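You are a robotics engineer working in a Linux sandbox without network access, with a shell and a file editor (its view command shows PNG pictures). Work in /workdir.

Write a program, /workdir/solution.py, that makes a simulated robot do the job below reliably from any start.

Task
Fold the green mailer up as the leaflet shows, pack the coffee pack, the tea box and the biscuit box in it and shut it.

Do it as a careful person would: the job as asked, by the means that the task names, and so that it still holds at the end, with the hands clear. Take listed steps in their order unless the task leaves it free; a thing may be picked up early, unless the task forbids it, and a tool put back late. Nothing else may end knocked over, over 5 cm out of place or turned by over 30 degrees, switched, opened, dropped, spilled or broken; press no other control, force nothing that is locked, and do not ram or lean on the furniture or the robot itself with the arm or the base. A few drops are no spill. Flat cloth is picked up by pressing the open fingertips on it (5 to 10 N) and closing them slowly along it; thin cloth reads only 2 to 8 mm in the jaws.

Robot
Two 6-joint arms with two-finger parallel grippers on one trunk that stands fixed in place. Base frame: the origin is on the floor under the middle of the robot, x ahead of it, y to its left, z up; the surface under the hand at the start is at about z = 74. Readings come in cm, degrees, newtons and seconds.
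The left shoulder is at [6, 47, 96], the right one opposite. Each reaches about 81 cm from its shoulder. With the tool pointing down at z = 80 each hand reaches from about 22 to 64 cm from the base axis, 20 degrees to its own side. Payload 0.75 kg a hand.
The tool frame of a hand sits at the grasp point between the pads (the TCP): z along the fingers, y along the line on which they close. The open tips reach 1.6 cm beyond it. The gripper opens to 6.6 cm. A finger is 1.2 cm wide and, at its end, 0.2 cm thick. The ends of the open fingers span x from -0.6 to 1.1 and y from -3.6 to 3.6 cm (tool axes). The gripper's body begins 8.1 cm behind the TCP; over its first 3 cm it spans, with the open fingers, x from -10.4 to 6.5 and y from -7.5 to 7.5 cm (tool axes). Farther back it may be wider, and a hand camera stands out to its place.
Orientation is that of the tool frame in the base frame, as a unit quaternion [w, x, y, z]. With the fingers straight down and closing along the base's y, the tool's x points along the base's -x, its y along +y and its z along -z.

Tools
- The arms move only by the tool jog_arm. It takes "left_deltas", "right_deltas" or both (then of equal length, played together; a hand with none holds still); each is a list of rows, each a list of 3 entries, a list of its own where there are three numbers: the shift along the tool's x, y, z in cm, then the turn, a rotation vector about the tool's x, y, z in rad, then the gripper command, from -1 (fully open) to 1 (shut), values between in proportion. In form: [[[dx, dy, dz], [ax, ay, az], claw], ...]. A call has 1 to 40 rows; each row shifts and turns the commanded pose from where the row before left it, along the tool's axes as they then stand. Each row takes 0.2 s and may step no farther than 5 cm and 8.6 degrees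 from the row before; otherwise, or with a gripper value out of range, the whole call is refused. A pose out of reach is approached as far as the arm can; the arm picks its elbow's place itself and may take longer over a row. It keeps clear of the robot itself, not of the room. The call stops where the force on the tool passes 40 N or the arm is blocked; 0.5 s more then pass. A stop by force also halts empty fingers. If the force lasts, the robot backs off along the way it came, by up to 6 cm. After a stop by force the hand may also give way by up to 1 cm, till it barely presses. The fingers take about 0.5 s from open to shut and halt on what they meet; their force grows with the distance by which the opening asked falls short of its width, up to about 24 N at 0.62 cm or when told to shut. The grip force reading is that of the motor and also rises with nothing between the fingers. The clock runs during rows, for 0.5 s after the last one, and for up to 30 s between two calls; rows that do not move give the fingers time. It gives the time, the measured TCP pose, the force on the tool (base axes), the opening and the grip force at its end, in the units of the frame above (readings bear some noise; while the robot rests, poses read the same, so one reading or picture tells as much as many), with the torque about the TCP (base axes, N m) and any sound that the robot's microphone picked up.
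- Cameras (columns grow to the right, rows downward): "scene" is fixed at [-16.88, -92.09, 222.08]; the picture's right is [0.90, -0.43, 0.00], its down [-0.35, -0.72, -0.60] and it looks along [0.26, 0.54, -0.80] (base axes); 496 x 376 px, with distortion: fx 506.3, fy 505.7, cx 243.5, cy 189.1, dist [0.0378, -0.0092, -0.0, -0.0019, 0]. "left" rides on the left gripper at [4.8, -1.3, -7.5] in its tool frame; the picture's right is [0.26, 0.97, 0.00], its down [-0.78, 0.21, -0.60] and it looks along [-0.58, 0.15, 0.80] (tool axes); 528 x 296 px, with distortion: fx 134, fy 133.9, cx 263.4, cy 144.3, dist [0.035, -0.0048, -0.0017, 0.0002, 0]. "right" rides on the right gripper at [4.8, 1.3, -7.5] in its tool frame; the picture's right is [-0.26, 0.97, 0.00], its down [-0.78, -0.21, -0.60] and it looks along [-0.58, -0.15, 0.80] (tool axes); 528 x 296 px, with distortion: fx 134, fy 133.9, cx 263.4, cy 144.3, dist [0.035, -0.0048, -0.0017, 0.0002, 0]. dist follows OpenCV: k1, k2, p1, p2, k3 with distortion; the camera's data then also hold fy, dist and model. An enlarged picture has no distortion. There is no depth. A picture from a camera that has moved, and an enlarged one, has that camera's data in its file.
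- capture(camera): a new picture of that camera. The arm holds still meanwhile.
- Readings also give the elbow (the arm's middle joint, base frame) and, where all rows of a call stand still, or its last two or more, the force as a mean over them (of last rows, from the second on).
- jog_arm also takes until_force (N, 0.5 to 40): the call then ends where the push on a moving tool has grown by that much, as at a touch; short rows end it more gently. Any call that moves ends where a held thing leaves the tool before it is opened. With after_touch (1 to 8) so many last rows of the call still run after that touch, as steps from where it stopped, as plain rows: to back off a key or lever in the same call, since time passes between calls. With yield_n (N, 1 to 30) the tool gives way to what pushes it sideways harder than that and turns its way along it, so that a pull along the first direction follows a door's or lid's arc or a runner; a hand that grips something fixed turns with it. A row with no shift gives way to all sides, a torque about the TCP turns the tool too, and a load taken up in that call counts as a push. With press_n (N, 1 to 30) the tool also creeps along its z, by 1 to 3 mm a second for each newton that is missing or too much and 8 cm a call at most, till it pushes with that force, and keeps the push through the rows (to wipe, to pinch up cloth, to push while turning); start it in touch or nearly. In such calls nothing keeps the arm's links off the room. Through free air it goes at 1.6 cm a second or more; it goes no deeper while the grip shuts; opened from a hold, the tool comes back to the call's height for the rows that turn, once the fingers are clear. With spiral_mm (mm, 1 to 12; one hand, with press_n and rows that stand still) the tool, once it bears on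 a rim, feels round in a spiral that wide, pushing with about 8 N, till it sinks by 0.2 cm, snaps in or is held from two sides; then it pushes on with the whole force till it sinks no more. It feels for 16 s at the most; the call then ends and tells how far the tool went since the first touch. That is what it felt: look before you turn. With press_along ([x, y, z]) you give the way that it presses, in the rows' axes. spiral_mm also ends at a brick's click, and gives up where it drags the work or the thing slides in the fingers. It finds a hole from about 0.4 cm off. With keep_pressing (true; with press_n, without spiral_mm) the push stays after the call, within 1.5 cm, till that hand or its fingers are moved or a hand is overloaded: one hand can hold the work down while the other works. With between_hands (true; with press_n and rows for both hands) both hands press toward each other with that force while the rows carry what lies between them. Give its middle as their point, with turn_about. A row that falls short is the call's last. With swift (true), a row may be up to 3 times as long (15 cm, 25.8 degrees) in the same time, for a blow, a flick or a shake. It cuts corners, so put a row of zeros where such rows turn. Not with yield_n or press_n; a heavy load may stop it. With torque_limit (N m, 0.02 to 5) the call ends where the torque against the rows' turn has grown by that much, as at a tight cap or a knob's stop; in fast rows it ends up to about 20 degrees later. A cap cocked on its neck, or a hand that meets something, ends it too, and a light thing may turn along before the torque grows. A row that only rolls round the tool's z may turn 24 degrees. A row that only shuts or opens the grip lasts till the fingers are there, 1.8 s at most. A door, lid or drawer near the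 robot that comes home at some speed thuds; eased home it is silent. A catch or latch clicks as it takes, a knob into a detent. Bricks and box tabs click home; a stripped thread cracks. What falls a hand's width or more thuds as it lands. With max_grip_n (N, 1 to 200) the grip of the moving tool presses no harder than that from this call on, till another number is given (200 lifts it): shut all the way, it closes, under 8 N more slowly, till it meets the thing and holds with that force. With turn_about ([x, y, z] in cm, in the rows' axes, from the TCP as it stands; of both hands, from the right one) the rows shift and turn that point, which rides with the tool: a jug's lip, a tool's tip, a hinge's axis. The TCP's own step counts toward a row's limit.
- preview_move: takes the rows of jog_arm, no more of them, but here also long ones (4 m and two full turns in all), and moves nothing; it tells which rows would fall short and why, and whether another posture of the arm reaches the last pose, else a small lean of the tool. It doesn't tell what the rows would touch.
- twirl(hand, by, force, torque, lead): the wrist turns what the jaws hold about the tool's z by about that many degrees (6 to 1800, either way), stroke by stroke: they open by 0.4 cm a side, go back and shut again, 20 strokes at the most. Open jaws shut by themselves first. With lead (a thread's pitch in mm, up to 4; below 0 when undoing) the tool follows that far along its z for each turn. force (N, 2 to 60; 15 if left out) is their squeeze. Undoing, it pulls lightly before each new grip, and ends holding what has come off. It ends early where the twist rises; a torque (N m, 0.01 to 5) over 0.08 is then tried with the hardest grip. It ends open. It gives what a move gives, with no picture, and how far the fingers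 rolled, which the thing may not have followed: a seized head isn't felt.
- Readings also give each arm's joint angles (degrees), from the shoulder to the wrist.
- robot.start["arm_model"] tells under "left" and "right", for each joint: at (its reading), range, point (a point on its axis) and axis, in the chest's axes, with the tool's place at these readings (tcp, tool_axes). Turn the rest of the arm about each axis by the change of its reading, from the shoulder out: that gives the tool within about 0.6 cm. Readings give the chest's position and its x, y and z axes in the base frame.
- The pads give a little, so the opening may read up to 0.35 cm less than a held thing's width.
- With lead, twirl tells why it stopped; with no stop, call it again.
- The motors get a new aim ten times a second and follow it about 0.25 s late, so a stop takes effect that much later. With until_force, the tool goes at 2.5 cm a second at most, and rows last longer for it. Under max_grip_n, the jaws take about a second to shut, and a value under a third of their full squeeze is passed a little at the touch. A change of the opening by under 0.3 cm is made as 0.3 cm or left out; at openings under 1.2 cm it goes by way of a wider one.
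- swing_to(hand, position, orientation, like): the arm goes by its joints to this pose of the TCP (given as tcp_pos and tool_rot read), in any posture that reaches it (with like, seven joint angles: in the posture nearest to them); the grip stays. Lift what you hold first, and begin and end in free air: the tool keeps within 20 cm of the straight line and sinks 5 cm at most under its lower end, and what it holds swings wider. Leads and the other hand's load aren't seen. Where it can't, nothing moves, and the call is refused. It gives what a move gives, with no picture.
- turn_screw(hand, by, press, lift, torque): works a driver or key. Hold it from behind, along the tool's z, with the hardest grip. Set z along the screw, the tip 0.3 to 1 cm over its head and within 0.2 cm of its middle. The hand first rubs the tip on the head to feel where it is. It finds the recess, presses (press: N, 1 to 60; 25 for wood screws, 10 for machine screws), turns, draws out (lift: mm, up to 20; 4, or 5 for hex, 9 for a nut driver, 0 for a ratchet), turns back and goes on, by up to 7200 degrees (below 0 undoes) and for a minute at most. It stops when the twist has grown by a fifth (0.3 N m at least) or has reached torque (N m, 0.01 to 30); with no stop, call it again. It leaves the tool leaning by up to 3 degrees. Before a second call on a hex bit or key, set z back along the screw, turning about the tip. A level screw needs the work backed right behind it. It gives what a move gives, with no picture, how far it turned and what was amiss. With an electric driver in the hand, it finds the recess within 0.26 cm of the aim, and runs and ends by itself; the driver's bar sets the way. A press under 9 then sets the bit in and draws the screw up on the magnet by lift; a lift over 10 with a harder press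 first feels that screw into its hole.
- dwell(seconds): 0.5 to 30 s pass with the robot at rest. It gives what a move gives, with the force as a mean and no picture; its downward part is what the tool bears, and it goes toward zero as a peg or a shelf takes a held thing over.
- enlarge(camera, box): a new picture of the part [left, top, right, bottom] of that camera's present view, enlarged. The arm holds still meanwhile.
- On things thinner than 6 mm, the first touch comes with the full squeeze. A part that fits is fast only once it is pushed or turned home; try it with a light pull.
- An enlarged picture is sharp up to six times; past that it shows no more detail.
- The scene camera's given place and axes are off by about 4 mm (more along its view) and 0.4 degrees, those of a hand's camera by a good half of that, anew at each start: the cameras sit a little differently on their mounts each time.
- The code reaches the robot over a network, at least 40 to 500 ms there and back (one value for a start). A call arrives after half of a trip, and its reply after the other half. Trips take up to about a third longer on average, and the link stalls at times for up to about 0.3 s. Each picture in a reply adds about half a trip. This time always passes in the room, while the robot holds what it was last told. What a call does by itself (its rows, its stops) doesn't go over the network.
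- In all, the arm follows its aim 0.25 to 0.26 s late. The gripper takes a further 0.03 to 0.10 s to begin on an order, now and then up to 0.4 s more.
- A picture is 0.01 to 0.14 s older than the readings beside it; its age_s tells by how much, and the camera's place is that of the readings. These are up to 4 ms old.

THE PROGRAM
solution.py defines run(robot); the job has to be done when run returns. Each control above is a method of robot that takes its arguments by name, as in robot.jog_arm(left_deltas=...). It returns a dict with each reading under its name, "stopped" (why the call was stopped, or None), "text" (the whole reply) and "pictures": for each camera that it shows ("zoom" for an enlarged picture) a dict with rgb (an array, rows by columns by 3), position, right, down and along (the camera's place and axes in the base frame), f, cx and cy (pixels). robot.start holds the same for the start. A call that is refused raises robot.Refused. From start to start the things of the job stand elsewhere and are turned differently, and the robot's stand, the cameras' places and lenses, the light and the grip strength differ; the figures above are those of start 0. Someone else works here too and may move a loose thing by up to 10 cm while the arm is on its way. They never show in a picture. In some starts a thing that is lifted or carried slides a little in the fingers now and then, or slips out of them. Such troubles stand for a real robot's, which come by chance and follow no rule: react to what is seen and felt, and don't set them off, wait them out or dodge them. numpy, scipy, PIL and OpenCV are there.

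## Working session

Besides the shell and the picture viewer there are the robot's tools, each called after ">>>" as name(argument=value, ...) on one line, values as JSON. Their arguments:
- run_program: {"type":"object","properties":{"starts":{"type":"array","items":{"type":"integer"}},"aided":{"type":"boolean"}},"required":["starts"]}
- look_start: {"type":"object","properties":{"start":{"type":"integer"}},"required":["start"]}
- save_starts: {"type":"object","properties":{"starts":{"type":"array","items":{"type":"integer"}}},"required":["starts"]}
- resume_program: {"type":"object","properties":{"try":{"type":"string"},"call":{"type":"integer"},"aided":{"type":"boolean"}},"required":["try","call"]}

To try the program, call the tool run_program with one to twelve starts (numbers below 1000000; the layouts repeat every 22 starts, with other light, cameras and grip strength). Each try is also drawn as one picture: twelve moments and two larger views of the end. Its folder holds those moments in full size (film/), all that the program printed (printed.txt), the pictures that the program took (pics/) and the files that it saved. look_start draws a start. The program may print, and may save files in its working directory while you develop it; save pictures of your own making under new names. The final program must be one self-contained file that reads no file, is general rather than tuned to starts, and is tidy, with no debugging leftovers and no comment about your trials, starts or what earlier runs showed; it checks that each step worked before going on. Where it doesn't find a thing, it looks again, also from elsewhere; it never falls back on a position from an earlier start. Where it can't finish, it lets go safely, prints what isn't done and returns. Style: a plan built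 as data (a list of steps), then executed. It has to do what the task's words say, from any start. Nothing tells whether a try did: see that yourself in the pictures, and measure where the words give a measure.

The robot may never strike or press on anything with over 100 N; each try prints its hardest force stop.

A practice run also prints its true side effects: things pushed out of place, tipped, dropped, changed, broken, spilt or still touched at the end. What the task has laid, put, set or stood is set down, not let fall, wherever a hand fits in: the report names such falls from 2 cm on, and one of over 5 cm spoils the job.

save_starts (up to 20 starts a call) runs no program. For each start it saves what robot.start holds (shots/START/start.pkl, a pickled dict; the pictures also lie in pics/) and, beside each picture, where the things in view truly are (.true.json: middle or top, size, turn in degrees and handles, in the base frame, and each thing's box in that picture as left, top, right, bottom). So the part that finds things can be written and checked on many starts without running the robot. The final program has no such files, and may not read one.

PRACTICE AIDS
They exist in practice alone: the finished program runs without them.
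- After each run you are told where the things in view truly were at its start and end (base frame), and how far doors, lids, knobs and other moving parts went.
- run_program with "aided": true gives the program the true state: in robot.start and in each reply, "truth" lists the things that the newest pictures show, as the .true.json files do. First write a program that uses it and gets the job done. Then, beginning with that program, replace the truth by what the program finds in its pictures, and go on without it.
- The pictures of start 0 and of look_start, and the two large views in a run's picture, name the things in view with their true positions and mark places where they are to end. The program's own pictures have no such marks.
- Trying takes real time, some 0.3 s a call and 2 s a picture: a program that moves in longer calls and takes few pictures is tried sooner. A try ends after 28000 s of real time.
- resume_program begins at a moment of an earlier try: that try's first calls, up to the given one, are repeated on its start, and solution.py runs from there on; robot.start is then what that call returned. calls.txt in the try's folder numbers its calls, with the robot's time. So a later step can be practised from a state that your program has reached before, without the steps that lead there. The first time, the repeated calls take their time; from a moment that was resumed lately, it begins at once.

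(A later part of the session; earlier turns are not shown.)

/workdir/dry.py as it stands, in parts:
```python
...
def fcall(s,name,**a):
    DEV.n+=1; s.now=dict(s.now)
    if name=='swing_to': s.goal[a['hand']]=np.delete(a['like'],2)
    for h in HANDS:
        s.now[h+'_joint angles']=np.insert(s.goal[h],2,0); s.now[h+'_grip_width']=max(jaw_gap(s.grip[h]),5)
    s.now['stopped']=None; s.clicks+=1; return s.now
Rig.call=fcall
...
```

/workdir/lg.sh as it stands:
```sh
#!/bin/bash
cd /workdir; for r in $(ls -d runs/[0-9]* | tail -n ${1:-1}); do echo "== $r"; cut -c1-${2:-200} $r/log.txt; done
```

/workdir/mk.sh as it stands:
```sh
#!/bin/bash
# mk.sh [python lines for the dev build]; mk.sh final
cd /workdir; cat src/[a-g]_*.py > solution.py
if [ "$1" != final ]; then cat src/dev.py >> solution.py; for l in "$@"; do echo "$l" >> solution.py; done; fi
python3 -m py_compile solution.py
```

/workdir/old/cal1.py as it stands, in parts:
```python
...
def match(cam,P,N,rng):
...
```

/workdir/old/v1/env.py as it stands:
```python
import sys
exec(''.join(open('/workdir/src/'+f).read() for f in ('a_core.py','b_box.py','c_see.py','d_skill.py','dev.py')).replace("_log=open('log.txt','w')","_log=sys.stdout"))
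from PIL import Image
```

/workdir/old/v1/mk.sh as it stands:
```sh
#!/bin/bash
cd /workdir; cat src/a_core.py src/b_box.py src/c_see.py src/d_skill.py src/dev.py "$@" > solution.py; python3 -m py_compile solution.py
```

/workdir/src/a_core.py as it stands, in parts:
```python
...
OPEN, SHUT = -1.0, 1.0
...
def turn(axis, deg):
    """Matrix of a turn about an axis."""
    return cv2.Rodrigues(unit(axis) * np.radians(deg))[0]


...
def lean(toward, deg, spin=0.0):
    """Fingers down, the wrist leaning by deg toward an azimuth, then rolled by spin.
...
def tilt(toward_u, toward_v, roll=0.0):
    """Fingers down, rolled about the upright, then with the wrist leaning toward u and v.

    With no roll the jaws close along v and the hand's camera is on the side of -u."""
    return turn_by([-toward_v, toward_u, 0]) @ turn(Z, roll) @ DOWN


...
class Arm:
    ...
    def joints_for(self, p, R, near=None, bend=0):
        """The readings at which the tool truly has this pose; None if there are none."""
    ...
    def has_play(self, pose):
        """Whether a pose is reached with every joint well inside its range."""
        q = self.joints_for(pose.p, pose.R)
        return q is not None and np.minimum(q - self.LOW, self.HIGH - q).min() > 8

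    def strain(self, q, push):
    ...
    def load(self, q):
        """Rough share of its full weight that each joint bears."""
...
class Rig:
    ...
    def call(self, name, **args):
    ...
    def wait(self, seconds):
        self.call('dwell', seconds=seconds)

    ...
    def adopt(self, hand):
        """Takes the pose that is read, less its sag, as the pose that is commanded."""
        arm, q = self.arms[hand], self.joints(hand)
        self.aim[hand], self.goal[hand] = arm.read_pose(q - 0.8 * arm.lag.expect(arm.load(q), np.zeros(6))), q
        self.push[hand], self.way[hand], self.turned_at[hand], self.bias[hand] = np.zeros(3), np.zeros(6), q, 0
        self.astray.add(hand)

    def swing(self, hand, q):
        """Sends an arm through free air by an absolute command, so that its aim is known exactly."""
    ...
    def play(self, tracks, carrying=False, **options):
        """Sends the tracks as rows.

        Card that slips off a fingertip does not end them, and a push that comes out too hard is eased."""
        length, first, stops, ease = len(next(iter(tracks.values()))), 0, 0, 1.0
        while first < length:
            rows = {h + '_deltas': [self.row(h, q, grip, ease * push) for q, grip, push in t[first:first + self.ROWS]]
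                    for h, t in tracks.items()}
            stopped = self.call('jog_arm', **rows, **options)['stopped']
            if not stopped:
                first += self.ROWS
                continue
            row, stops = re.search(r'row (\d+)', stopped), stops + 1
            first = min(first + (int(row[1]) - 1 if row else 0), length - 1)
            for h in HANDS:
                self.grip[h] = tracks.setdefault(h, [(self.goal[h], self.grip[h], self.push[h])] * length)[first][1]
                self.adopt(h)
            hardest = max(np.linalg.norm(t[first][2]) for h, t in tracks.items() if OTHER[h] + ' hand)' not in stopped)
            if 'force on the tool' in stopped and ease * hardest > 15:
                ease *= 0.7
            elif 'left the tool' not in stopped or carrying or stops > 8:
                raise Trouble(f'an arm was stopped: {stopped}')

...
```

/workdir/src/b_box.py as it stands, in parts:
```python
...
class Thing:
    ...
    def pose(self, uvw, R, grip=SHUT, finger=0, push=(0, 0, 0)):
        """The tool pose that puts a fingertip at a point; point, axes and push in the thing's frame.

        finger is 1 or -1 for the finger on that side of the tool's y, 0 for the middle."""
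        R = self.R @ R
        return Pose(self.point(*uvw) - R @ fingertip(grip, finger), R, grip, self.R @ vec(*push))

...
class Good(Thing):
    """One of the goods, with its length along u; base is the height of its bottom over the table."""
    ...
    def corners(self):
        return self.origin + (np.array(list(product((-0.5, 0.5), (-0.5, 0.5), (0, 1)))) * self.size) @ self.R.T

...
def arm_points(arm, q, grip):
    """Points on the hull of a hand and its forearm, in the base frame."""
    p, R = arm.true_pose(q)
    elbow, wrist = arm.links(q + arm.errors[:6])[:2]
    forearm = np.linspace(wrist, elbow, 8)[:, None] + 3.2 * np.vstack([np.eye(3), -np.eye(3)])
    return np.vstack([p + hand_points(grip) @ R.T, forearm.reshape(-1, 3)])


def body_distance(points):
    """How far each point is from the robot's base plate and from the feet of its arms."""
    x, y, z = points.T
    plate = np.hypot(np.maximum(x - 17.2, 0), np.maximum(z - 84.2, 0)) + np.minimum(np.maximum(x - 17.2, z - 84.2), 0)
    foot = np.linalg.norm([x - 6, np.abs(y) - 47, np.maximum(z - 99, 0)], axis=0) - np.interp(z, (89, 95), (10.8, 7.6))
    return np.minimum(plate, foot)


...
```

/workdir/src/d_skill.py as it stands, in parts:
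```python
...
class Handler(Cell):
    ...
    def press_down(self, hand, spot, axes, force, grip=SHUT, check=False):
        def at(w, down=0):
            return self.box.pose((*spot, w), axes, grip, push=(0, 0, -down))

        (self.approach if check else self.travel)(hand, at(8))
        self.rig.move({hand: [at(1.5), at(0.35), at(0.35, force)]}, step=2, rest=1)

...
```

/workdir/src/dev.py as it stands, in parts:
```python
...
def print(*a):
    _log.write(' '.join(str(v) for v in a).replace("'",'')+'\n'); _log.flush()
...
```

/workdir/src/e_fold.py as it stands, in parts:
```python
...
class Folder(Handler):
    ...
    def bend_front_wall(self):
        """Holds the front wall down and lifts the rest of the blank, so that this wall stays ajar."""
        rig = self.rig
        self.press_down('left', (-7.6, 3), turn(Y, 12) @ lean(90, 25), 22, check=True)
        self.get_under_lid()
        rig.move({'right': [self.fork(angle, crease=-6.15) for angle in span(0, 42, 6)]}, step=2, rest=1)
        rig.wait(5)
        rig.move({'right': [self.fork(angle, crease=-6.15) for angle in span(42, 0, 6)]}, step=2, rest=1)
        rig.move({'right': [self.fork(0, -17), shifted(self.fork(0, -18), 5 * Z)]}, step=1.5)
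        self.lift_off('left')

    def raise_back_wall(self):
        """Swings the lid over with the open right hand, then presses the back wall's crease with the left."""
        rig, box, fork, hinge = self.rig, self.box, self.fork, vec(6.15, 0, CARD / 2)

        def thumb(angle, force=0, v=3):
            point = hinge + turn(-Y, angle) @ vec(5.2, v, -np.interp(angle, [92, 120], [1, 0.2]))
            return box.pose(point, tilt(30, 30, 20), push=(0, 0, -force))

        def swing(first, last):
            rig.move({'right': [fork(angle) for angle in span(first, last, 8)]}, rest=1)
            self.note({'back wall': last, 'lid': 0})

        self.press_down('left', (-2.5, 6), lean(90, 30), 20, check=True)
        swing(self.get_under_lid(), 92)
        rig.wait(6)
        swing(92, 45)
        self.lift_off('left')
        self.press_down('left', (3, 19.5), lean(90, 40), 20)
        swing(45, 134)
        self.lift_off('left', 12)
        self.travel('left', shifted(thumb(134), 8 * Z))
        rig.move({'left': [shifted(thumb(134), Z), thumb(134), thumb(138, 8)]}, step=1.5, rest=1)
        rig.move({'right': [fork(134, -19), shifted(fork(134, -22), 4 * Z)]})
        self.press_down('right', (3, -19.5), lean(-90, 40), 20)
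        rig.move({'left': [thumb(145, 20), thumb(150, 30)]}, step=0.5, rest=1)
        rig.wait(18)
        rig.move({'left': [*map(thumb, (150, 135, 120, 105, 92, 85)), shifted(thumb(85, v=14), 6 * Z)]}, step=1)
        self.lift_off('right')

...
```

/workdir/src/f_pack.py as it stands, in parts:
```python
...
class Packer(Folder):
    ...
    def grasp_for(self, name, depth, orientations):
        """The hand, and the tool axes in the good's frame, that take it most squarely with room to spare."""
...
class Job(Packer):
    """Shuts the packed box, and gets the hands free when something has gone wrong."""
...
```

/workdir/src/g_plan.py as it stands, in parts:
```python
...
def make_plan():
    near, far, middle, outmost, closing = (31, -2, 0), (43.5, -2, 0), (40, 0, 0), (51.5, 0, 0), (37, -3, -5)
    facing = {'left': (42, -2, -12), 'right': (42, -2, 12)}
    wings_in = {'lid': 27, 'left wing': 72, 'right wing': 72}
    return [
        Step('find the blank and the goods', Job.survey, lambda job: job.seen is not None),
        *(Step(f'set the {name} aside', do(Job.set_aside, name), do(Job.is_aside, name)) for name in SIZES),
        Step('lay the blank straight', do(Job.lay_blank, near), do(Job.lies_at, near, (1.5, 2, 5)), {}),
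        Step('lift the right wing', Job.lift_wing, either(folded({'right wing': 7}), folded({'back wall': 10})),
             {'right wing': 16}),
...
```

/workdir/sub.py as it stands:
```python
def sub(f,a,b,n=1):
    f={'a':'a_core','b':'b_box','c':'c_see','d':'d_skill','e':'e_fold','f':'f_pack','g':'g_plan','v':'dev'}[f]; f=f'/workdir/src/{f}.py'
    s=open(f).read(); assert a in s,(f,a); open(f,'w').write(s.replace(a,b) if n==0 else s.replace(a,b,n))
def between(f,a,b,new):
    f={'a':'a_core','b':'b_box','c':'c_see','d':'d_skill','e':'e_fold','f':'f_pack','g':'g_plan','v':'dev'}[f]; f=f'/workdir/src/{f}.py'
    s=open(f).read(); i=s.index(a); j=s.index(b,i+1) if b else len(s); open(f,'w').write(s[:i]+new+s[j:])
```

```bash
cd /workdir && python3 - <<'EOF'
from sub import *
sub('a','''        """Whether a pose is reached with every joint well inside its range."""
        q = self.joints_for(pose.p, pose.R)
        return q is not None and np.minimum(q - self.LOW, self.HIGH - q).min() > 8
''','''        """Whether a pose is reached with every joint well inside its range, and clear of the robot's body."""
        q = self.joints_for(pose.p, pose.R)
        return (q is not None and np.minimum(q - self.LOW, self.HIGH - q).min() > 8
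                and body_distance(arm_points(self, q, pose.grip)).min() > 1)
''')
sub('a','''            stopped = self.call('jog_arm', **rows, **options)['stopped']
            if not stopped:
''','''            reply = self.call('jog_arm', **rows, **options)
            for h in tracks:
                if h + ' hand out of reach' in reply['text']:
                    self.astray.add(h) if self.push[h].any() else self.adopt(h)
            stopped = reply['stopped']
            if not stopped:
''')
sub('e',"self.press_down('left', (-7.6, 3), turn(Y, 12) @ lean(90, 25), 22, check=True)","self.press_down('left', (-7.1, 3), turn(Y, 14) @ lean(90, 22), 20, check=True)")
sub('e',"self.press_down('left', (-2.5, 6), lean(90, 30), 20, check=True)","self.press_down('left', (-2.2, 6), lean(90, 30), 20, -0.8, check=True)")
sub('e',"self.press_down('left', (3, 19.5), lean(90, 40), 20)\n        swing(45, 134)\n","self.press_down('left', (1.8, 19.5), lean(90, 40), 24, OPEN)\n        swing(45, 134)\n        rig.wait(6)\n")
sub('e',"self.press_down('right', (3, -19.5), lean(-90, 40), 20)","self.press_down('right', (1.8, -19.5), lean(-90, 40), 20, OPEN)")
sub('g',"(31, -2, 0)","(31.5, -2, 0)")
s=open('dry.py').read()
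s=s.replace("s.now['stopped']=None;","s.now['stopped']=None; s.now['text']='';")
open('dry.py','w').write(s)
EOF
cat > cov.py <<'EOF'
exec(open('/workdir/env.py').read())
class F: Refused=KeyError; start=pickle.load(open('/workdir/shots/5/start.pkl','rb'))
job=Job(F())
O=[tilt(*by) for by in product((0, 15, -15), (0, 10, -10, 18, -18))]
O2=[tilt(*by) for by in product((0, 15, -15,30,-30), (0, 10, -10, 18, -18,25,-25))]
for name,O in (('a',O),('b',O2)):
  for x in (20.5,22,23.5,25,27,55,58,60):
    line=f'{x:5}'
    for y in (24,32,38,44,50):
        line+=' '
        for yaw in range(0,180,15):
            g=job.goods['coffee pack']=Good('coffee pack',(x,y,yaw))
            if g.corners()[:,0].min()<17.3 or g.corners()[:,0].max()>63: line+='_'; continue
            try: h,a=job.grasp_for('coffee pack',1.9,O); line+=str(int(np.degrees(np.arcsin(abs(a[1,2])))//8))
            except Trouble: line+='X'
    print(line)
EOF
python3 dry.py 5 | awk '$NF<2.5'; python3 cov.py
```

```text
bend the front wall              14 clamp 0.0 jump 9.2 q5 38.2 lim 15.9 room 2.0 other 12.3 body 1.2
raise the back wall              27 clamp 0.0 jump 11.7 q5 20.4 lim 9.8 room 2.1 other 10.3 body 1.7
push the blank outward           9 clamp 0.0 jump 10.0 q5 28.9 lim 30.8 room 1.4 other 27.2 body 1.1
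 20.5 ______X_____ ______X_____ ______X_____ ______X_____ ______X_____
   22 0___2XXX2___ 0___2XXX2___ 0___2XXX2___ 0___2XXX2___ 0___2XXX2___
 23.5 000011111000 000011111000 000011111000 000011211000 001112211000
   25 000000100000 000001100000 000001100000 000000100000 000111100000
   27 000000000000 000000000000 000000000000 000000000000 000000000000
   55 000000000000 000000000000 000000000000 000000000000 000000000000
   58 00_0000000_0 00_0000000_0 00_0000000_0 00_0000000_0 00_0000000_0
   60 ______2_____ ______2_____ ______2_____ ______2_____ ______2_____
 20.5 ______X_____ ______X_____ ______X_____ ______X_____ ______X_____
   22 0___12321___ 0___12321___ 0___12321___ 0___23321___ 0___33321___
 23.5 000001110000 000001110000 000001110000 000001210000 001112210000
   25 000000100000 000000100000 000000100000 000000100000 000111100000
   27 000000000000 000000000000 000000000000 000000000000 000000000000
   55 000000000000 000000000000 000000000000 000000000000 000000000000
   58 00_0000000_0 00_0000000_0 00_0000000_0 00_0000000_0 00_0000000_0
   60 ______2_____ ______2_____ ______2_____ ______2_____ ______2_____
```

```bash
cd /workdir && python3 - <<'EOF'
from sub import *
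sub('f',"(0, 10, -10, 18, -18))","(0, 10, -10, 18, -18, 26, -26))")
EOF
cat > sm.py <<'EOF'
"""sm.py RUN : compact summary of each start's log"""
import sys,glob,re
for d in sorted(glob.glob(f'/workdir/runs/{sys.argv[1]}_start*'),key=lambda d:int(d.split('start')[-1])):
    L=open(d+'/log.txt').read().split('\n'); steps=[]; notes=[]
    for l in L:
        m=re.match(r'\[(\d+)\] (.*?)  t=',l)
        if m: steps.append((m[2],m[1]))
        elif l.startswith(('   STOP','   TEXT')):
            if 'heard' not in l and 'left the tool' not in l: notes.append(re.sub(r'approached as far as the arm can: |\(1 is at the shoulder\)|"','',l.strip())[:int(sys.argv[2]) if sys.argv[2:] else 110])
        elif l and not l.startswith((' ','calls','UNDONE','ALL')): notes.append(f'@{steps[-1][1] if steps else 0} '+l[:90])
    names=[s for s,_ in steps]
    rep=[f"{n}×{names.count(n)}@{dict(steps[::-1])[n]}" for n in dict.fromkeys(names) if names.count(n)>1]
    print('==',d.split('start')[-1],[l for l in L if l.startswith(('UNDONE','ALL'))],L[-2][:40],'|','; '.join(rep).replace(' the ',' '))
    for n in notes[:5]: print('     ',n)
EOF
./mk.sh "DEV.watch=['tuck','press'];DEV.split=1;TRIES=3"
```

```text
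(no output)
```

>>> run_program(starts=[2,3,4,6,7,8], aided=true)

```text
start 2: the program ran to its end; ended at 831 s after 336 calls; force stops 0; side effects: none; picture: runs/080_start2/film.png
truly, at the start (base frame, cm): green mailer middle [29.8, 2.7, 74.1], turned -118.0 degrees; coffee pack middle [23.4, 33.0, 75.6], turned 137.0 degrees; green mailer inside top [30.2, 2.6, 74.3], turned -118.0 degrees; tea box middle [48.6, 33.1, 75.5], turned -95.0 degrees; biscuit box middle [48.1, -32.5, 75.3], turned 161.0 degrees; green mailer left inner wall middle [39.4, 20.8, 74.1], turned to 0.0 degrees (shut 90.0, open 0.0); green mailer left wall top middle [37.8, 17.8, 74.1], turned to 0.0 degrees (shut 90.0, open 0.0); green mailer left outer wall middle [36.2, 14.7, 74.1], turned to 0.0 degrees (shut 90.0, open 0.0); green mailer left front ear middle [27.7, 18.3, 74.1], turned to -0.0 degrees (shut 90.0, open 0.0); green mailer left back ear middle [43.9, 9.7, 74.1], turned to 0.0 degrees (shut 90.0, open 0.0); green mailer right outer wall middle [23.5, -9.2, 74.1], turned to 0.0 degrees (shut 90.0, open 0.0); green mailer right back ear middle [32.0, -12.8, 74.1], turned to 0.0 degrees (shut 90.0, open 0.0); green mailer right wall top middle [21.9, -12.3, 74.1], turned to 0.0 degrees (shut 90.0, open 0.0); green mailer back wall middle [38.1, -1.6, 74.1], turned to -0.0 degrees (shut 90.0, open 0.0); green mailer right inner wall middle [20.3, -15.3, 74.1], turned to 0.0 degrees (shut 90.0, open 0.0); green mailer right front ear middle [15.8, -4.2, 74.1], turned to -0.0 degrees (shut 90.0, open 0.0)
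truly, at the end (base frame, cm): green mailer middle [37.7, -7.0, 74.1], turned -69.0 degrees; coffee pack middle [30.1, 39.0, 75.6], turned 90.0 degrees; green mailer inside top [38.0, -6.9, 74.3], turned -69.0 degrees; tea box middle [48.5, 39.0, 75.5], turned -90.0 degrees; biscuit box middle [48.6, -38.8, 75.3], turned 90.0 degrees; green mailer right front ear middle [36.2, -18.3, 78.2], turned to 89.6 degrees (shut 90.0, open 0.0); green mailer right lid wing middle [48.1, -15.2, 86.5], turned to 18.1 degrees (shut 90.0, open 0.0); green mailer right inner wall middle [45.0, -26.1, 74.2], turned to 0.1 degrees (shut 90.0, open 0.0); green mailer right wall top middle [43.8, -22.9, 74.2], turned to 0.1 degrees (shut 90.0, open 0.0); green mailer left lid wing middle [40.5, 6.4, 86.5], turned to 0.2 degrees (shut 90.0, open 0.0); green mailer right outer wall middle [42.5, -19.6, 74.1], turned to -0.0 degrees (shut 90.0, open 0.0)
truly, parts that move: green mailer left inner wall turns from 90 (shut) to 0 (open) degrees: 0 at the start, 0 to 0.7 on the way, 0.2 at the end; green mailer left wall top turns from 90 (shut) to 0 (open) degrees: 0 at the start, -0.6 to 1 on the way, 0.8 at the end; green mailer left outer wall turns from 90 (shut) to 0 (open) degrees: 0 at the start, -0.1 to 4.2 on the way, 0 at the end; green mailer left front ear turns from 90 (shut) to 0 (open) degrees: -0 at the start, -0 to 0.1 on the way, 0.1 at the end; green mailer left back ear turns from 90 (shut) to 0 (open) degrees: 0 at the start, -74.9 to 0.1 on the way, -33.6 at the end; green mailer right outer wall turns from 90 (shut) to 0 (open) degrees: 0 at the start, 0 to 0.6 on the way, -0 at the end; green mailer right back ear turns from 90 (shut) to 0 (open) degrees: 0 at the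 start, -74.9 to 149.3 on the way, 86.9 at the end; green mailer right wall top turns from 90 (shut) to 0 (open) degrees: 0 at the start, -0.4 to 0.2 on the way, 0.1 at the end

start 3: the program ran to its end; ended at 1605 s after 728 calls; force stops 0; side effects: none; picture: runs/080_start3/film.png
truly, at the start (base frame, cm): green mailer middle [23.7, 0.2, 74.1], turned -85.0 degrees; coffee pack middle [29.1, 36.5, 75.6], turned -63.0 degrees; green mailer inside top [24.1, 0.2, 74.3], turned -85.0 degrees; tea box middle [52.2, 27.9, 75.5], turned -49.0 degrees; biscuit box middle [42.7, -30.3, 75.3], turned 104.0 degrees; green mailer right lid wing middle [43.1, -9.9, 74.1], turned to 0.0 degrees (shut 90.0, open 0.0); green mailer right back ear middle [33.8, -11.8, 74.1], turned to 0.0 degrees (shut 90.0, open 0.0); green mailer lid middle [42.1, 1.6, 74.1], turned to -0.0 degrees (shut 90.0, open 0.0); green mailer right outer wall middle [24.8, -13.3, 74.1], turned to 0.0 degrees (shut 90.0, open 0.0); green mailer right wall top middle [25.0, -16.8, 74.1], turned to 0.0 degrees (shut 90.0, open 0.0); green mailer back wall middle [33.0, 0.9, 74.1], turned to -0.0 degrees (shut 90.0, open 0.0); green mailer right inner wall middle [25.3, -20.2, 74.1], turned to 0.0 degrees (shut 90.0, open 0.0); green mailer tuck flap middle [50.8, 2.3, 74.1], turned to -0.0 degrees (shut 90.0, open 0.0); green mailer left back ear middle [31.8, 13.6, 74.1], turned to 0.0 degrees (shut 90.0, open 0.0); green mailer left wall top middle [22.3, 17.1, 74.1], turned to 0.0 degrees (shut 90.0, open 0.0); green mailer left outer wall middle [22.6, 13.6, 74.1], turned to 0.0 degrees (shut 90.0, open 0.0)
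truly, at the end (base frame, cm): green mailer right wall top middle [35.9, -13.4, 80.4], turned to 94.8 degrees (shut 90.0, open 0.0); green mailer right outer wall middle [35.8, -13.7, 77.3], turned to 89.6 degrees (shut 90.0, open 0.0); green mailer right lid wing middle [36.0, -12.6, 77.9], turned to 89.0 degrees (shut 90.0, open 0.0); green mailer right inner wall middle [35.9, -13.0, 77.3], turned to 84.6 degrees (shut 90.0, open 0.0)
truly, parts that move: green mailer right lid wing turns from 90 (shut) to 0 (open) degrees: 0 at the start, -8.2 to 92.4 on the way, 89 at the end; green mailer right back ear turns from 90 (shut) to 0 (open) degrees: 0 at the start, -63.5 to 148.3 on the way, 89.5 at the end; green mailer lid turns from 90 (shut) to 0 (open) degrees: -0 at the start, -48.6 to 91 on the way, 91 at the end; green mailer right outer wall turns from 90 (shut) to 0 (open) degrees: 0 at the start, 0 to 90.4 on the way, 89.6 at the end; green mailer right wall top turns from 90 (shut) to 0 (open) degrees: 0 at the start, -0.4 to 99.6 on the way, 94.8 at the end; green mailer back wall turns from 90 (shut) to 0 (open) degrees: -0 at the start, -0.6 to 157.5 on the way, 91.2 at the end; green mailer right inner wall turns from 90 (shut) to 0 (open) degrees: 0 at the start, 0 to 109.2 on the way, 84.6 at the end; green mailer tuck flap turns from 90 (shut) to 0 (open) degrees: -0 at the start, -0 to 113.1 on the way, 88.6 at the end

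start 4: the program ran to its end; ended at 1590 s after 730 calls; force stops 0; side effects: none; picture: runs/080_start4/film.png
truly, at the start (base frame, cm): green mailer middle [29.8, 0.0, 74.1], turned -85.0 degrees; coffee pack middle [29.4, 33.6, 75.6], turned -122.0 degrees; green mailer inside top [30.2, 0.0, 74.3], turned -85.0 degrees; tea box middle [55.0, 29.3, 75.5], turned -99.0 degrees; biscuit box middle [21.9, -35.0, 75.3], turned 107.0 degrees; green mailer left inner wall middle [28.1, 20.3, 74.1], turned to 0.0 degrees (shut 90.0, open 0.0); green mailer left back ear middle [37.9, 13.4, 74.1], turned to 0.0 degrees (shut 90.0, open 0.0); green mailer left wall top middle [28.4, 16.9, 74.1], turned to 0.0 degrees (shut 90.0, open 0.0); green mailer left outer wall middle [28.7, 13.4, 74.1], turned to 0.0 degrees (shut 90.0, open 0.0); green mailer left lid wing middle [47.3, 13.0, 74.1], turned to 0.0 degrees (shut 90.0, open 0.0); green mailer left front ear middle [19.6, 11.9, 74.1], turned to -0.0 degrees (shut 90.0, open 0.0); green mailer back wall middle [39.1, 0.7, 74.1], turned to -0.0 degrees (shut 90.0, open 0.0); green mailer right inner wall middle [31.5, -20.4, 74.1], turned to 0.0 degrees (shut 90.0, open 0.0); green mailer lid middle [48.2, 1.5, 74.1], turned to -0.0 degrees (shut 90.0, open 0.0); green mailer right wall top middle [31.2, -17.0, 74.1], turned to 0.0 degrees (shut 90.0, open 0.0); long wide pane middle [44.5, -78.5, 74.5], turned 0.0 degrees
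truly, at the end (base frame, cm): green mailer right wall top middle [36.2, -13.2, 80.4], turned to 94.3 degrees (shut 90.0, open 0.0); green mailer right outer wall middle [36.2, -13.5, 77.3], turned to 89.6 degrees (shut 90.0, open 0.0); green mailer right lid wing middle [36.3, -12.4, 77.9], turned to 88.9 degrees (shut 90.0, open 0.0); green mailer right inner wall middle [36.3, -12.8, 77.3], turned to 85.1 degrees (shut 90.0, open 0.0)
truly, parts that move: green mailer left inner wall turns from 90 (shut) to 0 (open) degrees: 0 at the start, 0 to 109.3 on the way, 85.2 at the end; green mailer left back ear turns from 90 (shut) to 0 (open) degrees: 0 at the start, -76.1 to 150.6 on the way, 89.5 at the end; green mailer left wall top turns from 90 (shut) to 0 (open) degrees: 0 at the start, -0.6 to 99 on the way, 94.3 at the end; green mailer left outer wall turns from 90 (shut) to 0 (open) degrees: 0 at the start, -0.1 to 90.6 on the way, 89.6 at the end; green mailer left lid wing turns from 90 (shut) to 0 (open) degrees: 0 at the start, -18.9 to 92.4 on the way, 88.9 at the end; green mailer left front ear turns from 90 (shut) to 0 (open) degrees: -0 at the start, -0 to 154.3 on the way, 89.5 at the end; green mailer back wall turns from 90 (shut) to 0 (open) degrees: -0 at the start, -0.8 to 161.5 on the way, 91.2 at the end; green mailer right inner wall turns from 90 (shut) to 0 (open) degrees: 0 at the start, 0 to 108.8 on the way, 85.1 at the end

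start 6: the program ran to its end; ended at 1638 s after 733 calls; force stops 1, the hardest at 55 N; side effects: none; picture: runs/080_start6/film.png
truly, at the start (base frame, cm): green mailer middle [32.0, 2.1, 74.1], turned -85.0 degrees; coffee pack middle [24.9, 37.5, 75.6], turned 31.0 degrees; green mailer inside top [32.4, 2.2, 74.3], turned -85.0 degrees; tea box middle [43.1, 31.2, 75.5], turned -96.0 degrees; biscuit box middle [25.5, -30.2, 75.3], turned 51.0 degrees; green mailer right outer wall middle [33.2, -11.3, 74.1], turned to 0.0 degrees (shut 90.0, open 0.0); green mailer right wall top middle [33.5, -14.8, 74.1], turned to 0.0 degrees (shut 90.0, open 0.0); green mailer right back ear middle [42.3, -9.7, 74.1], turned to 0.0 degrees (shut 90.0, open 0.0); green mailer right inner wall middle [33.8, -18.2, 74.1], turned to 0.0 degrees (shut 90.0, open 0.0); green mailer right front ear middle [24.0, -11.4, 74.1], turned to -0.0 degrees (shut 90.0, open 0.0); green mailer back wall middle [41.3, 3.0, 74.1], turned to -0.0 degrees (shut 90.0, open 0.0); green mailer front wall middle [22.8, 1.3, 74.1], turned to 0.0 degrees (shut 90.0, open 0.0); green mailer right lid wing middle [51.5, -7.7, 74.1], turned to 0.0 degrees (shut 90.0, open 0.0); green mailer left inner wall middle [30.1, 22.5, 74.1], turned to 0.0 degrees (shut 90.0, open 0.0); green mailer left wall top middle [30.5, 19.0, 74.1], turned to 0.0 degrees (shut 90.0, open 0.0); green mailer lid middle [50.4, 3.8, 74.1], turned to -0.0 degrees (shut 90.0, open 0.0)
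truly, at the end (base frame, cm): green mailer middle [37.4, -2.9, 74.1], turned -96.0 degrees; green mailer right wall top middle [36.3, -12.9, 80.4], turned to 93.6 degrees (shut 90.0, open 0.0); green mailer right outer wall middle [36.3, -13.2, 77.3], turned to 89.6 degrees (shut 90.0, open 0.0); green mailer right lid wing middle [36.4, -12.1, 77.9], turned to 88.9 degrees (shut 90.0, open 0.0); green mailer right inner wall middle [36.3, -12.5, 77.3], turned to 85.9 degrees (shut 90.0, open 0.0)
truly, parts that move: green mailer right outer wall turns from 90 (shut) to 0 (open) degrees: 0 at the start, 0 to 90.4 on the way, 89.6 at the end; green mailer right wall top turns from 90 (shut) to 0 (open) degrees: 0 at the start, -0.5 to 99.4 on the way, 93.6 at the end; green mailer right back ear turns from 90 (shut) to 0 (open) degrees: 0 at the start, -73.6 to 146.3 on the way, 89.5 at the end; green mailer right inner wall turns from 90 (shut) to 0 (open) degrees: 0 at the start, 0 to 110.4 on the way, 85.9 at the end; green mailer right front ear turns from 90 (shut) to 0 (open) degrees: -0 at the start, -0 to 155.3 on the way, 89.5 at the end; green mailer back wall turns from 90 (shut) to 0 (open) degrees: -0 at the start, -0.6 to 160.8 on the way, 91.2 at the end; green mailer front wall turns from 90 (shut) to 0 (open) degrees: 0 at the start, 0 to 128.4 on the way, 89.2 at the end; green mailer right lid wing turns from 90 (shut) to 0 (open) degrees: 0 at the start, -8.1 to 91 on the way, 88.9 at the end

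start 7: the program ran to its end; ended at 1734 s after 686 calls; force stops 0; side effects: none; picture: runs/080_start7/film.png
truly, at the start (base frame, cm): green mailer middle [28.0, 6.8, 74.1], turned -102.0 degrees; coffee pack middle [33.1, 40.1, 75.6], turned 173.0 degrees; green mailer inside top [28.4, 6.7, 74.3], turned -102.0 degrees; tea box middle [46.6, 24.3, 75.5], turned -134.0 degrees; biscuit box middle [42.5, -36.4, 75.3], turned -155.0 degrees; green mailer left inner wall middle [32.1, 26.8, 74.1], turned to 0.0 degrees (shut 90.0, open 0.0); green mailer left wall top middle [31.4, 23.4, 74.1], turned to 0.0 degrees (shut 90.0, open 0.0); green mailer right back ear middle [34.5, -7.5, 74.1], turned to 0.0 degrees (shut 90.0, open 0.0); green mailer left outer wall middle [30.7, 20.0, 74.1], turned to 0.0 degrees (shut 90.0, open 0.0); green mailer right outer wall middle [25.3, -6.4, 74.1], turned to 0.0 degrees (shut 90.0, open 0.0); green mailer right wall top middle [24.6, -9.8, 74.1], turned to 0.0 degrees (shut 90.0, open 0.0); green mailer right lid wing middle [43.9, -8.2, 74.1], turned to 0.0 degrees (shut 90.0, open 0.0); green mailer right inner wall middle [23.9, -13.2, 74.1], turned to 0.0 degrees (shut 90.0, open 0.0); green mailer left back ear middle [39.6, 17.4, 74.1], turned to 0.0 degrees (shut 90.0, open 0.0); green mailer back wall middle [37.2, 4.9, 74.1], turned to -0.0 degrees (shut 90.0, open 0.0); green mailer left front ear middle [21.6, 21.1, 74.1], turned to -0.0 degrees (shut 90.0, open 0.0)
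truly, at the end (base frame, cm): green mailer middle [37.4, -3.1, 74.1], turned -98.0 degrees; green mailer right wall top middle [36.0, -13.0, 80.4], turned to 94.7 degrees (shut 90.0, open 0.0); green mailer right outer wall middle [35.9, -13.3, 77.3], turned to 89.6 degrees (shut 90.0, open 0.0); green mailer right lid wing middle [36.1, -12.2, 77.9], turned to 89.0 degrees (shut 90.0, open 0.0); green mailer right inner wall middle [36.0, -12.6, 77.3], turned to 84.6 degrees (shut 90.0, open 0.0)
truly, parts that move: green mailer left inner wall turns from 90 (shut) to 0 (open) degrees: 0 at the start, 0 to 109.4 on the way, 85.5 at the end; green mailer left wall top turns from 90 (shut) to 0 (open) degrees: 0 at the start, -0.6 to 98.8 on the way, 93.9 at the end; green mailer right back ear turns from 90 (shut) to 0 (open) degrees: 0 at the start, -75.2 to 147 on the way, 89.5 at the end; green mailer left outer wall turns from 90 (shut) to 0 (open) degrees: 0 at the start, -0.1 to 90.4 on the way, 89.6 at the end; green mailer right outer wall turns from 90 (shut) to 0 (open) degrees: 0 at the start, 0 to 90.4 on the way, 89.6 at the end; green mailer right wall top turns from 90 (shut) to 0 (open) degrees: 0 at the start, -0.3 to 99.4 on the way, 94.7 at the end; green mailer right lid wing turns from 90 (shut) to 0 (open) degrees: 0 at the start, -8.1 to 90.9 on the way, 89 at the end; green mailer right inner wall turns from 90 (shut) to 0 (open) degrees: 0 at the start, 0 to 108 on the way, 84.6 at the end

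start 8: the program ran to its end; ended at 1570 s after 690 calls; force stops 1, the hardest at 40 N; side effects: none; picture: runs/080_start8/film.png
truly, at the start (base frame, cm): green mailer middle [30.4, 6.4, 74.1], turned -71.0 degrees; coffee pack middle [23.3, 40.5, 75.6], turned 10.0 degrees; green mailer inside top [30.8, 6.6, 74.3], turned -71.0 degrees; tea box middle [40.0, 36.5, 75.5], turned -162.0 degrees; biscuit box middle [50.7, -34.4, 75.3], turned 173.0 degrees; green mailer left back ear middle [34.9, 21.5, 74.1], turned to 0.0 degrees (shut 90.0, open 0.0); green mailer left lid wing middle [44.2, 23.4, 74.1], turned to 0.0 degrees (shut 90.0, open 0.0); green mailer left wall top middle [24.8, 22.5, 74.1], turned to 0.0 degrees (shut 90.0, open 0.0); green mailer left inner wall middle [23.7, 25.7, 74.1], turned to 0.0 degrees (shut 90.0, open 0.0); green mailer left outer wall middle [26.0, 19.2, 74.1], turned to 0.0 degrees (shut 90.0, open 0.0); green mailer back wall middle [39.2, 9.5, 74.1], turned to -0.0 degrees (shut 90.0, open 0.0); green mailer lid middle [47.9, 12.5, 74.1], turned to -0.0 degrees (shut 90.0, open 0.0); green mailer right front ear middle [26.0, -8.6, 74.1], turned to -0.0 degrees (shut 90.0, open 0.0); green mailer right outer wall middle [34.9, -6.3, 74.1], turned to 0.0 degrees (shut 90.0, open 0.0); green mailer left front ear middle [17.6, 15.5, 74.1], turned to -0.0 degrees (shut 90.0, open 0.0); green mailer right wall top middle [36.0, -9.6, 74.1], turned to 0.0 degrees (shut 90.0, open 0.0)
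truly, at the end (base frame, cm): green mailer middle [36.8, -2.9, 74.1], turned -96.0 degrees; green mailer right wall top middle [35.8, -12.9, 80.4], turned to 94.8 degrees (shut 90.0, open 0.0); green mailer right outer wall middle [35.8, -13.2, 77.3], turned to 89.6 degrees (shut 90.0, open 0.0); green mailer right lid wing middle [35.9, -12.1, 77.9], turned to 89.0 degrees (shut 90.0, open 0.0); green mailer right inner wall middle [35.8, -12.5, 77.3], turned to 84.6 degrees (shut 90.0, open 0.0)
truly, parts that move: green mailer left back ear turns from 90 (shut) to 0 (open) degrees: 0 at the start, -76.7 to 152.4 on the way, 89.5 at the end; green mailer left lid wing turns from 90 (shut) to 0 (open) degrees: 0 at the start, -12.9 to 91.4 on the way, 88.9 at the end; green mailer left wall top turns from 90 (shut) to 0 (open) degrees: 0 at the start, -0.6 to 98.6 on the way, 94.4 at the end; green mailer left inner wall turns from 90 (shut) to 0 (open) degrees: 0 at the start, 0 to 109.2 on the way, 85 at the end; green mailer left outer wall turns from 90 (shut) to 0 (open) degrees: 0 at the start, -0.1 to 90.4 on the way, 89.6 at the end; green mailer back wall turns from 90 (shut) to 0 (open) degrees: -0 at the start, -0.7 to 161.7 on the way, 91.2 at the end; green mailer lid turns from 90 (shut) to 0 (open) degrees: -0 at the start, -51.2 to 91 on the way, 91 at the end; green mailer right front ear turns from 90 (shut) to 0 (open) degrees: -0 at the start, -0 to 154.6 on the way, 89.5 at the end
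```

```bash
cd /workdir; python3 sm.py 080
```

```text
== 2 ['UNDONE fold the left back ear in'] calls 336 pics 110 real 887 cpu 121 | fold left back ear in×3@263
      @263 fold the left back ear in: the front wall is not in the jaws
      @312 fold the left back ear in: the front wall is not in the jaws
== 3 ['ALL DONE'] calls 728 pics 218 real 1808 cpu 198 | roll and lock left side×2@317
== 4 ['ALL DONE'] calls 730 pics 222 real 1842 cpu 192 | lift right wing×2@142; roll and lock right side×2@421
== 6 ['ALL DONE'] calls 733 pics 219 real 1860 cpu 198 | push blank outward×2@195; fold left back ear in×2@280; roll and lock left side×2@352
      TEXT 200 [right hand out of reach, row 6 (row 6: the arm would meet the robots body; short by 0.8 cm and 1.0 d
      STOP 201 stopped in row 4 (right hand): the force on the tool passed its limit at 55 N (t
      @195 push the blank outward: an arm was stopped: stopped in row 4 (right hand): the force on th
      @280 fold the left back ear in: the front wall is not in the jaws
== 7 ['ALL DONE'] calls 686 pics 217 real 1856 cpu 191 | lift right wing×2@101; fold left back ear in×2@262
      @262 fold the left back ear in: the front wall is not in the jaws
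== 8 ['ALL DONE'] calls 690 pics 214 real 1695 cpu 183 | lay blank straight×2@107; push blank outward×2@214
      STOP 219 stopped in row 9 (right hand): the force on the tool passed its limit at 40 N (t
      @214 push the blank outward: an arm was stopped: stopped in row 9 (right hand): the force on th
```

View /workdir/runs/080_start8/film.png

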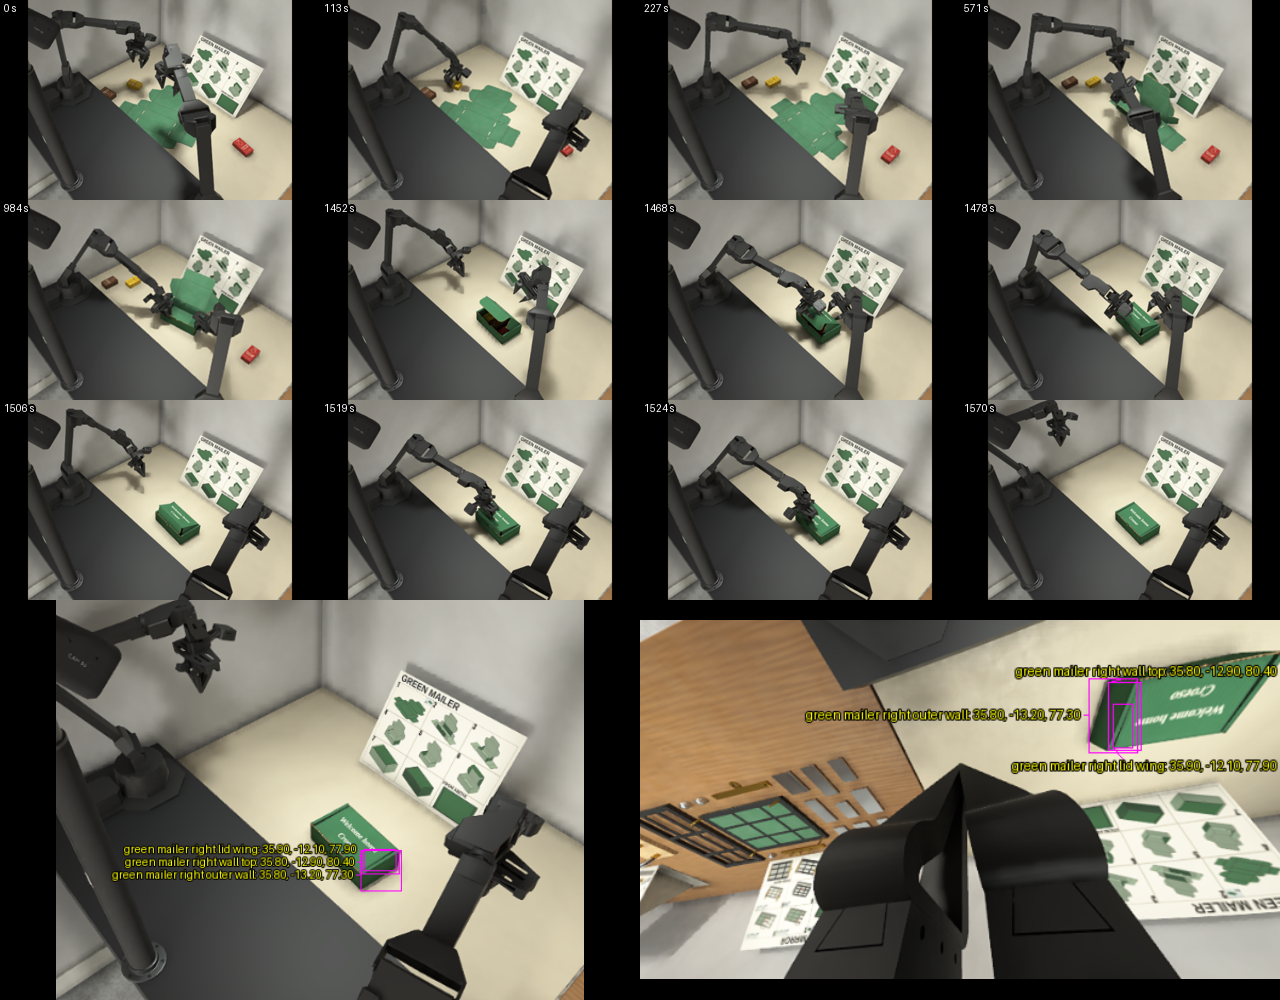

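```bash
cd /workdir && cat > st2.sh <<'EOF'
#!/bin/bash
# st2.sh RUN start from to : log lines of steps that begin between two call numbers
awk -v a=$3 -v b=$4 '/^\[[0-9]+\]/{n=substr($1,2)+0} n>=a&&n<=b' /workdir/runs/$1_start$2/log.txt | cut -c1-${5:-185}
EOF
chmod +x st2.sh; ./st2.sh 080 2 200 340; echo; ./st2.sh 080 6 160 330
```

```text
[215] raise the front wall  t=474
   off #221 r tip [-1.59  3.85  4.69] d [-0.77  1.02  0.52] F [-9. -6.  5.] gap 3.37
   look #233 [44.2 -1.8  2.9]  err [-0.06 -0.03 -0.33] [0.98, 0.97, 0.98, 0.98, 0.94]  FW=74 BW=90
[233] fold the right back ear in  t=535
   look #245 [42.1 -2.1 12. ]  err [-0.11  0.05 -0.24] [0.98, 0.99, 0.94]  FW=91/89
   look #254 [42.1 -2.1 12.1]  err [-0.05 -0.06 -0.12] [0.99, 0.99, 0.95]  BW=82 RBE=90/(87)
[254] fold the right front ear in  t=597
   look #263 [42.1 -2.  12.5]  err [-0.11 -0.08  0.31] [0.99, 0.99, 0.95]  RFE=89/92
[263] fold the left back ear in  t=634
   look #278 [41.8 -2.  10.9]  err [-0.04  0.03 -0.26] [0.99, 0.97, 0.92]  FW=80/51!
fold the left back ear in: the front wall is not in the jaws
   look #291 [41.2 -2.   9.5]  err [-0.05 -0.04 -0.66] [0.99, 0.98, 0.99, 0.99, 0.95]  FW=59
[291] fold the left back ear in  t=694
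   look #303 [42.3  0.   3.2]  err [-0.65 -0.07 -1.96] TILT 3 [0.96, 0.92, 0.87]  FW=73/48! RFE=85/90 RW=5/18!
   look #312 [37.8 -6.7 20.6]  err [-0.07 -0.05 -0.54] [0.95, 0.97, 0.93]  FW=73/58! LID=-6/-0 LBE=-34
[312] fold the left back ear in  t=764
   look #320 [37.8 -6.6 20.7]  err [-0.07 -0.01 -0.52] [0.96, 0.97, 0.93]  FW=76/58! LID=-5/-0
fold the left back ear in: the front wall is not in the jaws
   look #333 [37.5 -6.9 21. ]  err [-0.1  -0.03 -0.14] [0.98, 0.98, 0.99, 0.99, 0.96] 
UNDONE fold the left back ear in
calls 336 pics 110 real 887 cpu 121

[162] raise the back wall  t=308
   look #195 [30.8 -1.  -3.9]  err [ 0.04 -0.05 -0.26] [0.99, 0.99, 0.99, 0.98, 0.99]  BW=99 LBE=-41 RBE=-41
[195] push the blank outward  t=416
   TEXT 200 ["right hand out of reach, approached as far as the arm can: row 6 (row 6: the arm would meet the robots body; short by 0.8 cm and 1.0 degrees)"]
   off #200 l tip [-8.1  17.51  0.03] d [-1.2   1.2  -0.02] F [-6.  9. 10.] gap 0.0
   off #200 r tip [ -8.45 -17.85   0.31] d [-1.54 -1.54  0.26] F [-2. -4.  3.] gap 0.0
   STOP 201 stopped in row 4 (right hand): the force on the tool passed its limit at 55 N (t
push the blank outward: an arm was stopped: stopped in row 4 (right hand): the force on the tool passed its limit at 55 N (the readings are from after the stop); the commanded pose is n
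   look #216 [30.8 -1.  -3.8]  err [ 0.03 -0.04 -0.22] [0.99, 0.99, 0.99, 0.98, 0.99] 
[216] push the blank outward  t=449
   look #232 [43.1 -1.7  0.2]  err [ 0.05  0.11 -0.16] [0.98, 0.98, 0.99, 0.99, 0.98] 
[232] raise the front wall  t=474
   off #238 r tip [-1.3   3.76  4.43] d [-0.49  0.92  0.26] F [ -9. -10.   4.] gap 3.33
   look #250 [43.8 -1.9  2. ]  err [ 0.    0.11 -0.41] [0.98, 0.97, 1.0, 0.98, 0.96]  FW=77 BW=89
[250] fold the right back ear in  t=534
   look #262 [41.8 -1.9 11.9]  err [ 0.03  0.09 -0.49] [0.99, 0.99, 0.97]  FW=92/90
   look #271 [41.8 -1.8 12.1]  err [-0.03  0.01 -0.3 ] [0.99, 0.99, 0.96]  BW=81 RBE=87
[271] fold the right front ear in  t=593
   look #280 [41.8 -1.8 12.1]  err [ 0.    0.02 -0.3 ] [0.99, 0.99, 0.96]  RFE=96/92
[280] fold the left back ear in  t=628
   off #288 r tip [-5.57 -3.54  4.69] d [0.54 0.45 0.92] F [5. 2. 2.] gap 0.68
   off #289 r tip [-6.33 -1.12  5.04] d [0.72 0.21 1.26] F [6. 2. 5.] gap 0.61
   off #290 r tip [-5.79 -3.44  4.91] d [0.35 0.53 1.14] F [-1. -5. 18.] gap 0.65
   look #295 [44.9 -0.3 -8.1]  err [ 0.06  0.12 -0.5 ] [0.99, 0.98, 0.92]  FW=62/59 RFE=96/86
   off #296 r tip [-8.81 -4.8   4.97] d [0.16 0.8  1.2 ] F [-1. -3.  3.] gap 0.61
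   off #297 r tip [-8.73 -4.83  4.98] d [0.24 0.77 1.2 ] F [-2. -3. -0.] gap 3.5
fold the left back ear in: the front wall is not in the jaws
   look #308 [45.3 -0.5 -9.9]  err [ 0.02  0.1  -0.28] [0.99, 0.97, 0.99, 0.98, 0.97]  FW=67
[308] fold the left back ear in  t=684
   look #320 [ 42.   -2.2 -11.3]  err [-0.02  0.07 -0.63] [0.98, 0.98, 0.95]  FW=90/87
   look #329 [ 42.   -2.2 -11.5]  err [-0.01  0.11  0.15] [0.98, 0.98, 0.93]  LBE=90/87
[329] fold the left front ear in  t=748
   look #338 [ 42.   -2.2 -11.5]  err [-0.01  0.1   0.08] [0.98, 0.98, 0.94]  LFE=93
```

```bash
cd /workdir && ./st2.sh 080 8 100 240; for s in 2 3 4 7; do grep -A3 "push the blank" runs/080_start$s/log.txt | grep -v "^\[.*raise" | cut -c1-150; done; sed -n '/^20[01] /p' runs/080_start6/calls.txt | cut -c1-300; ls runs/080_start6 | grep -v pkl
```

```text
[107] lay the blank straight  t=206
   look #123 [32.9  0.9  0.7]  err [ 0.04  0.05 -0.58] [0.99, 0.99, 1.0, 0.99, 0.99] 
[123] lay the blank straight  t=235
   look #139 [31.4 -0.6 -2.3]  err [-0.03 -0.04 -0.58] [1.0, 0.99, 1.0, 0.99, 0.99] 
[139] lift the right wing  t=262
   look #161 [31.7 -0.8 -1.8]  err [-0.05 -0.02 -0.05] [1.0, 0.99, 1.0, 0.99, 0.99]  RW=21
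[161] bend the front wall  t=305
   look #181 [31.9 -1.2 -1.6]  err [-0.02 -0.04  0.16] [1.0, 0.99, 1.0, 0.99, 0.99]  FW=15/(14)
[181] raise the back wall  t=351
   look #214 [31.8 -1.3 -1.6]  err [-0.03  0.    0.17] [0.99, 0.97, 0.99, 0.97, 0.99]  BW=99 LBE=-44 RBE=-39/-44
[214] push the blank outward  t=461
   STOP 219 stopped in row 9 (right hand): the force on the tool passed its limit at 40 N (t
push the blank outward: an arm was stopped: stopped in row 9 (right hand): the force on the tool passed its limit at 40 N (the readings are from after the stop); the commanded pose is n
   look #234 [31.8 -1.3 -1.6]  err [-0.03 -0.01  0.15] [0.99, 0.98, 0.99, 0.98, 0.99] 
[234] push the blank outward  t=494
   look #250 [43.4 -2.   0. ]  err [-0.08  0.01 -0.22] [0.98, 0.98, 0.99, 0.98, 0.96] 
[199] push the blank outward  t=443
   look #215 [43.3 -1.5  0.1]  err [-0.03 -0.02 -0.09] [0.98, 0.98, 0.99, 0.99, 0.96] 
   off #221 r tip [-1.59  3.85  4.69] d [-0.77  1.02  0.52] F [-9. -6.  5.] gap 3.37
[198] push the blank outward  t=415
   look #214 [43.1 -1.5  0.1]  err [-0.02  0.17  0.05] [0.99, 0.98, 0.99, 0.99, 0.98] 
   off #220 r tip [-1.44  3.57  4.46] d [-0.62  0.74  0.29] F [-8. -7.  4.] gap 3.36
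[239] push the blank outward  t=474
   look #255 [43.2 -1.6  0.4]  err [-0.06  0.13  0.5 ] [0.98, 0.98, 0.99, 0.98, 0.99] 
   look #273 [43.4 -1.7  1.1]  err [-0.05  0.09  0.17] [0.98, 0.97, 0.99, 0.98, 0.98]  FW=80/78 BW=90
[198] push the blank outward  t=487
   look #214 [43.  -1.5 -0.9]  err [ 0.    0.22 -0.89] [1.0, 0.99, 0.98, 0.99, 0.98] 
   off #220 r tip [-1.72  3.59  4.51] d [-0.88  0.77  0.34] F [-8. -6.  4.] gap 3.33
200 428.6 s jog_arm
201 430.1 s jog_arm
calls.txt
film
film.png
log.txt
pics
printed.txt
solution.py
```

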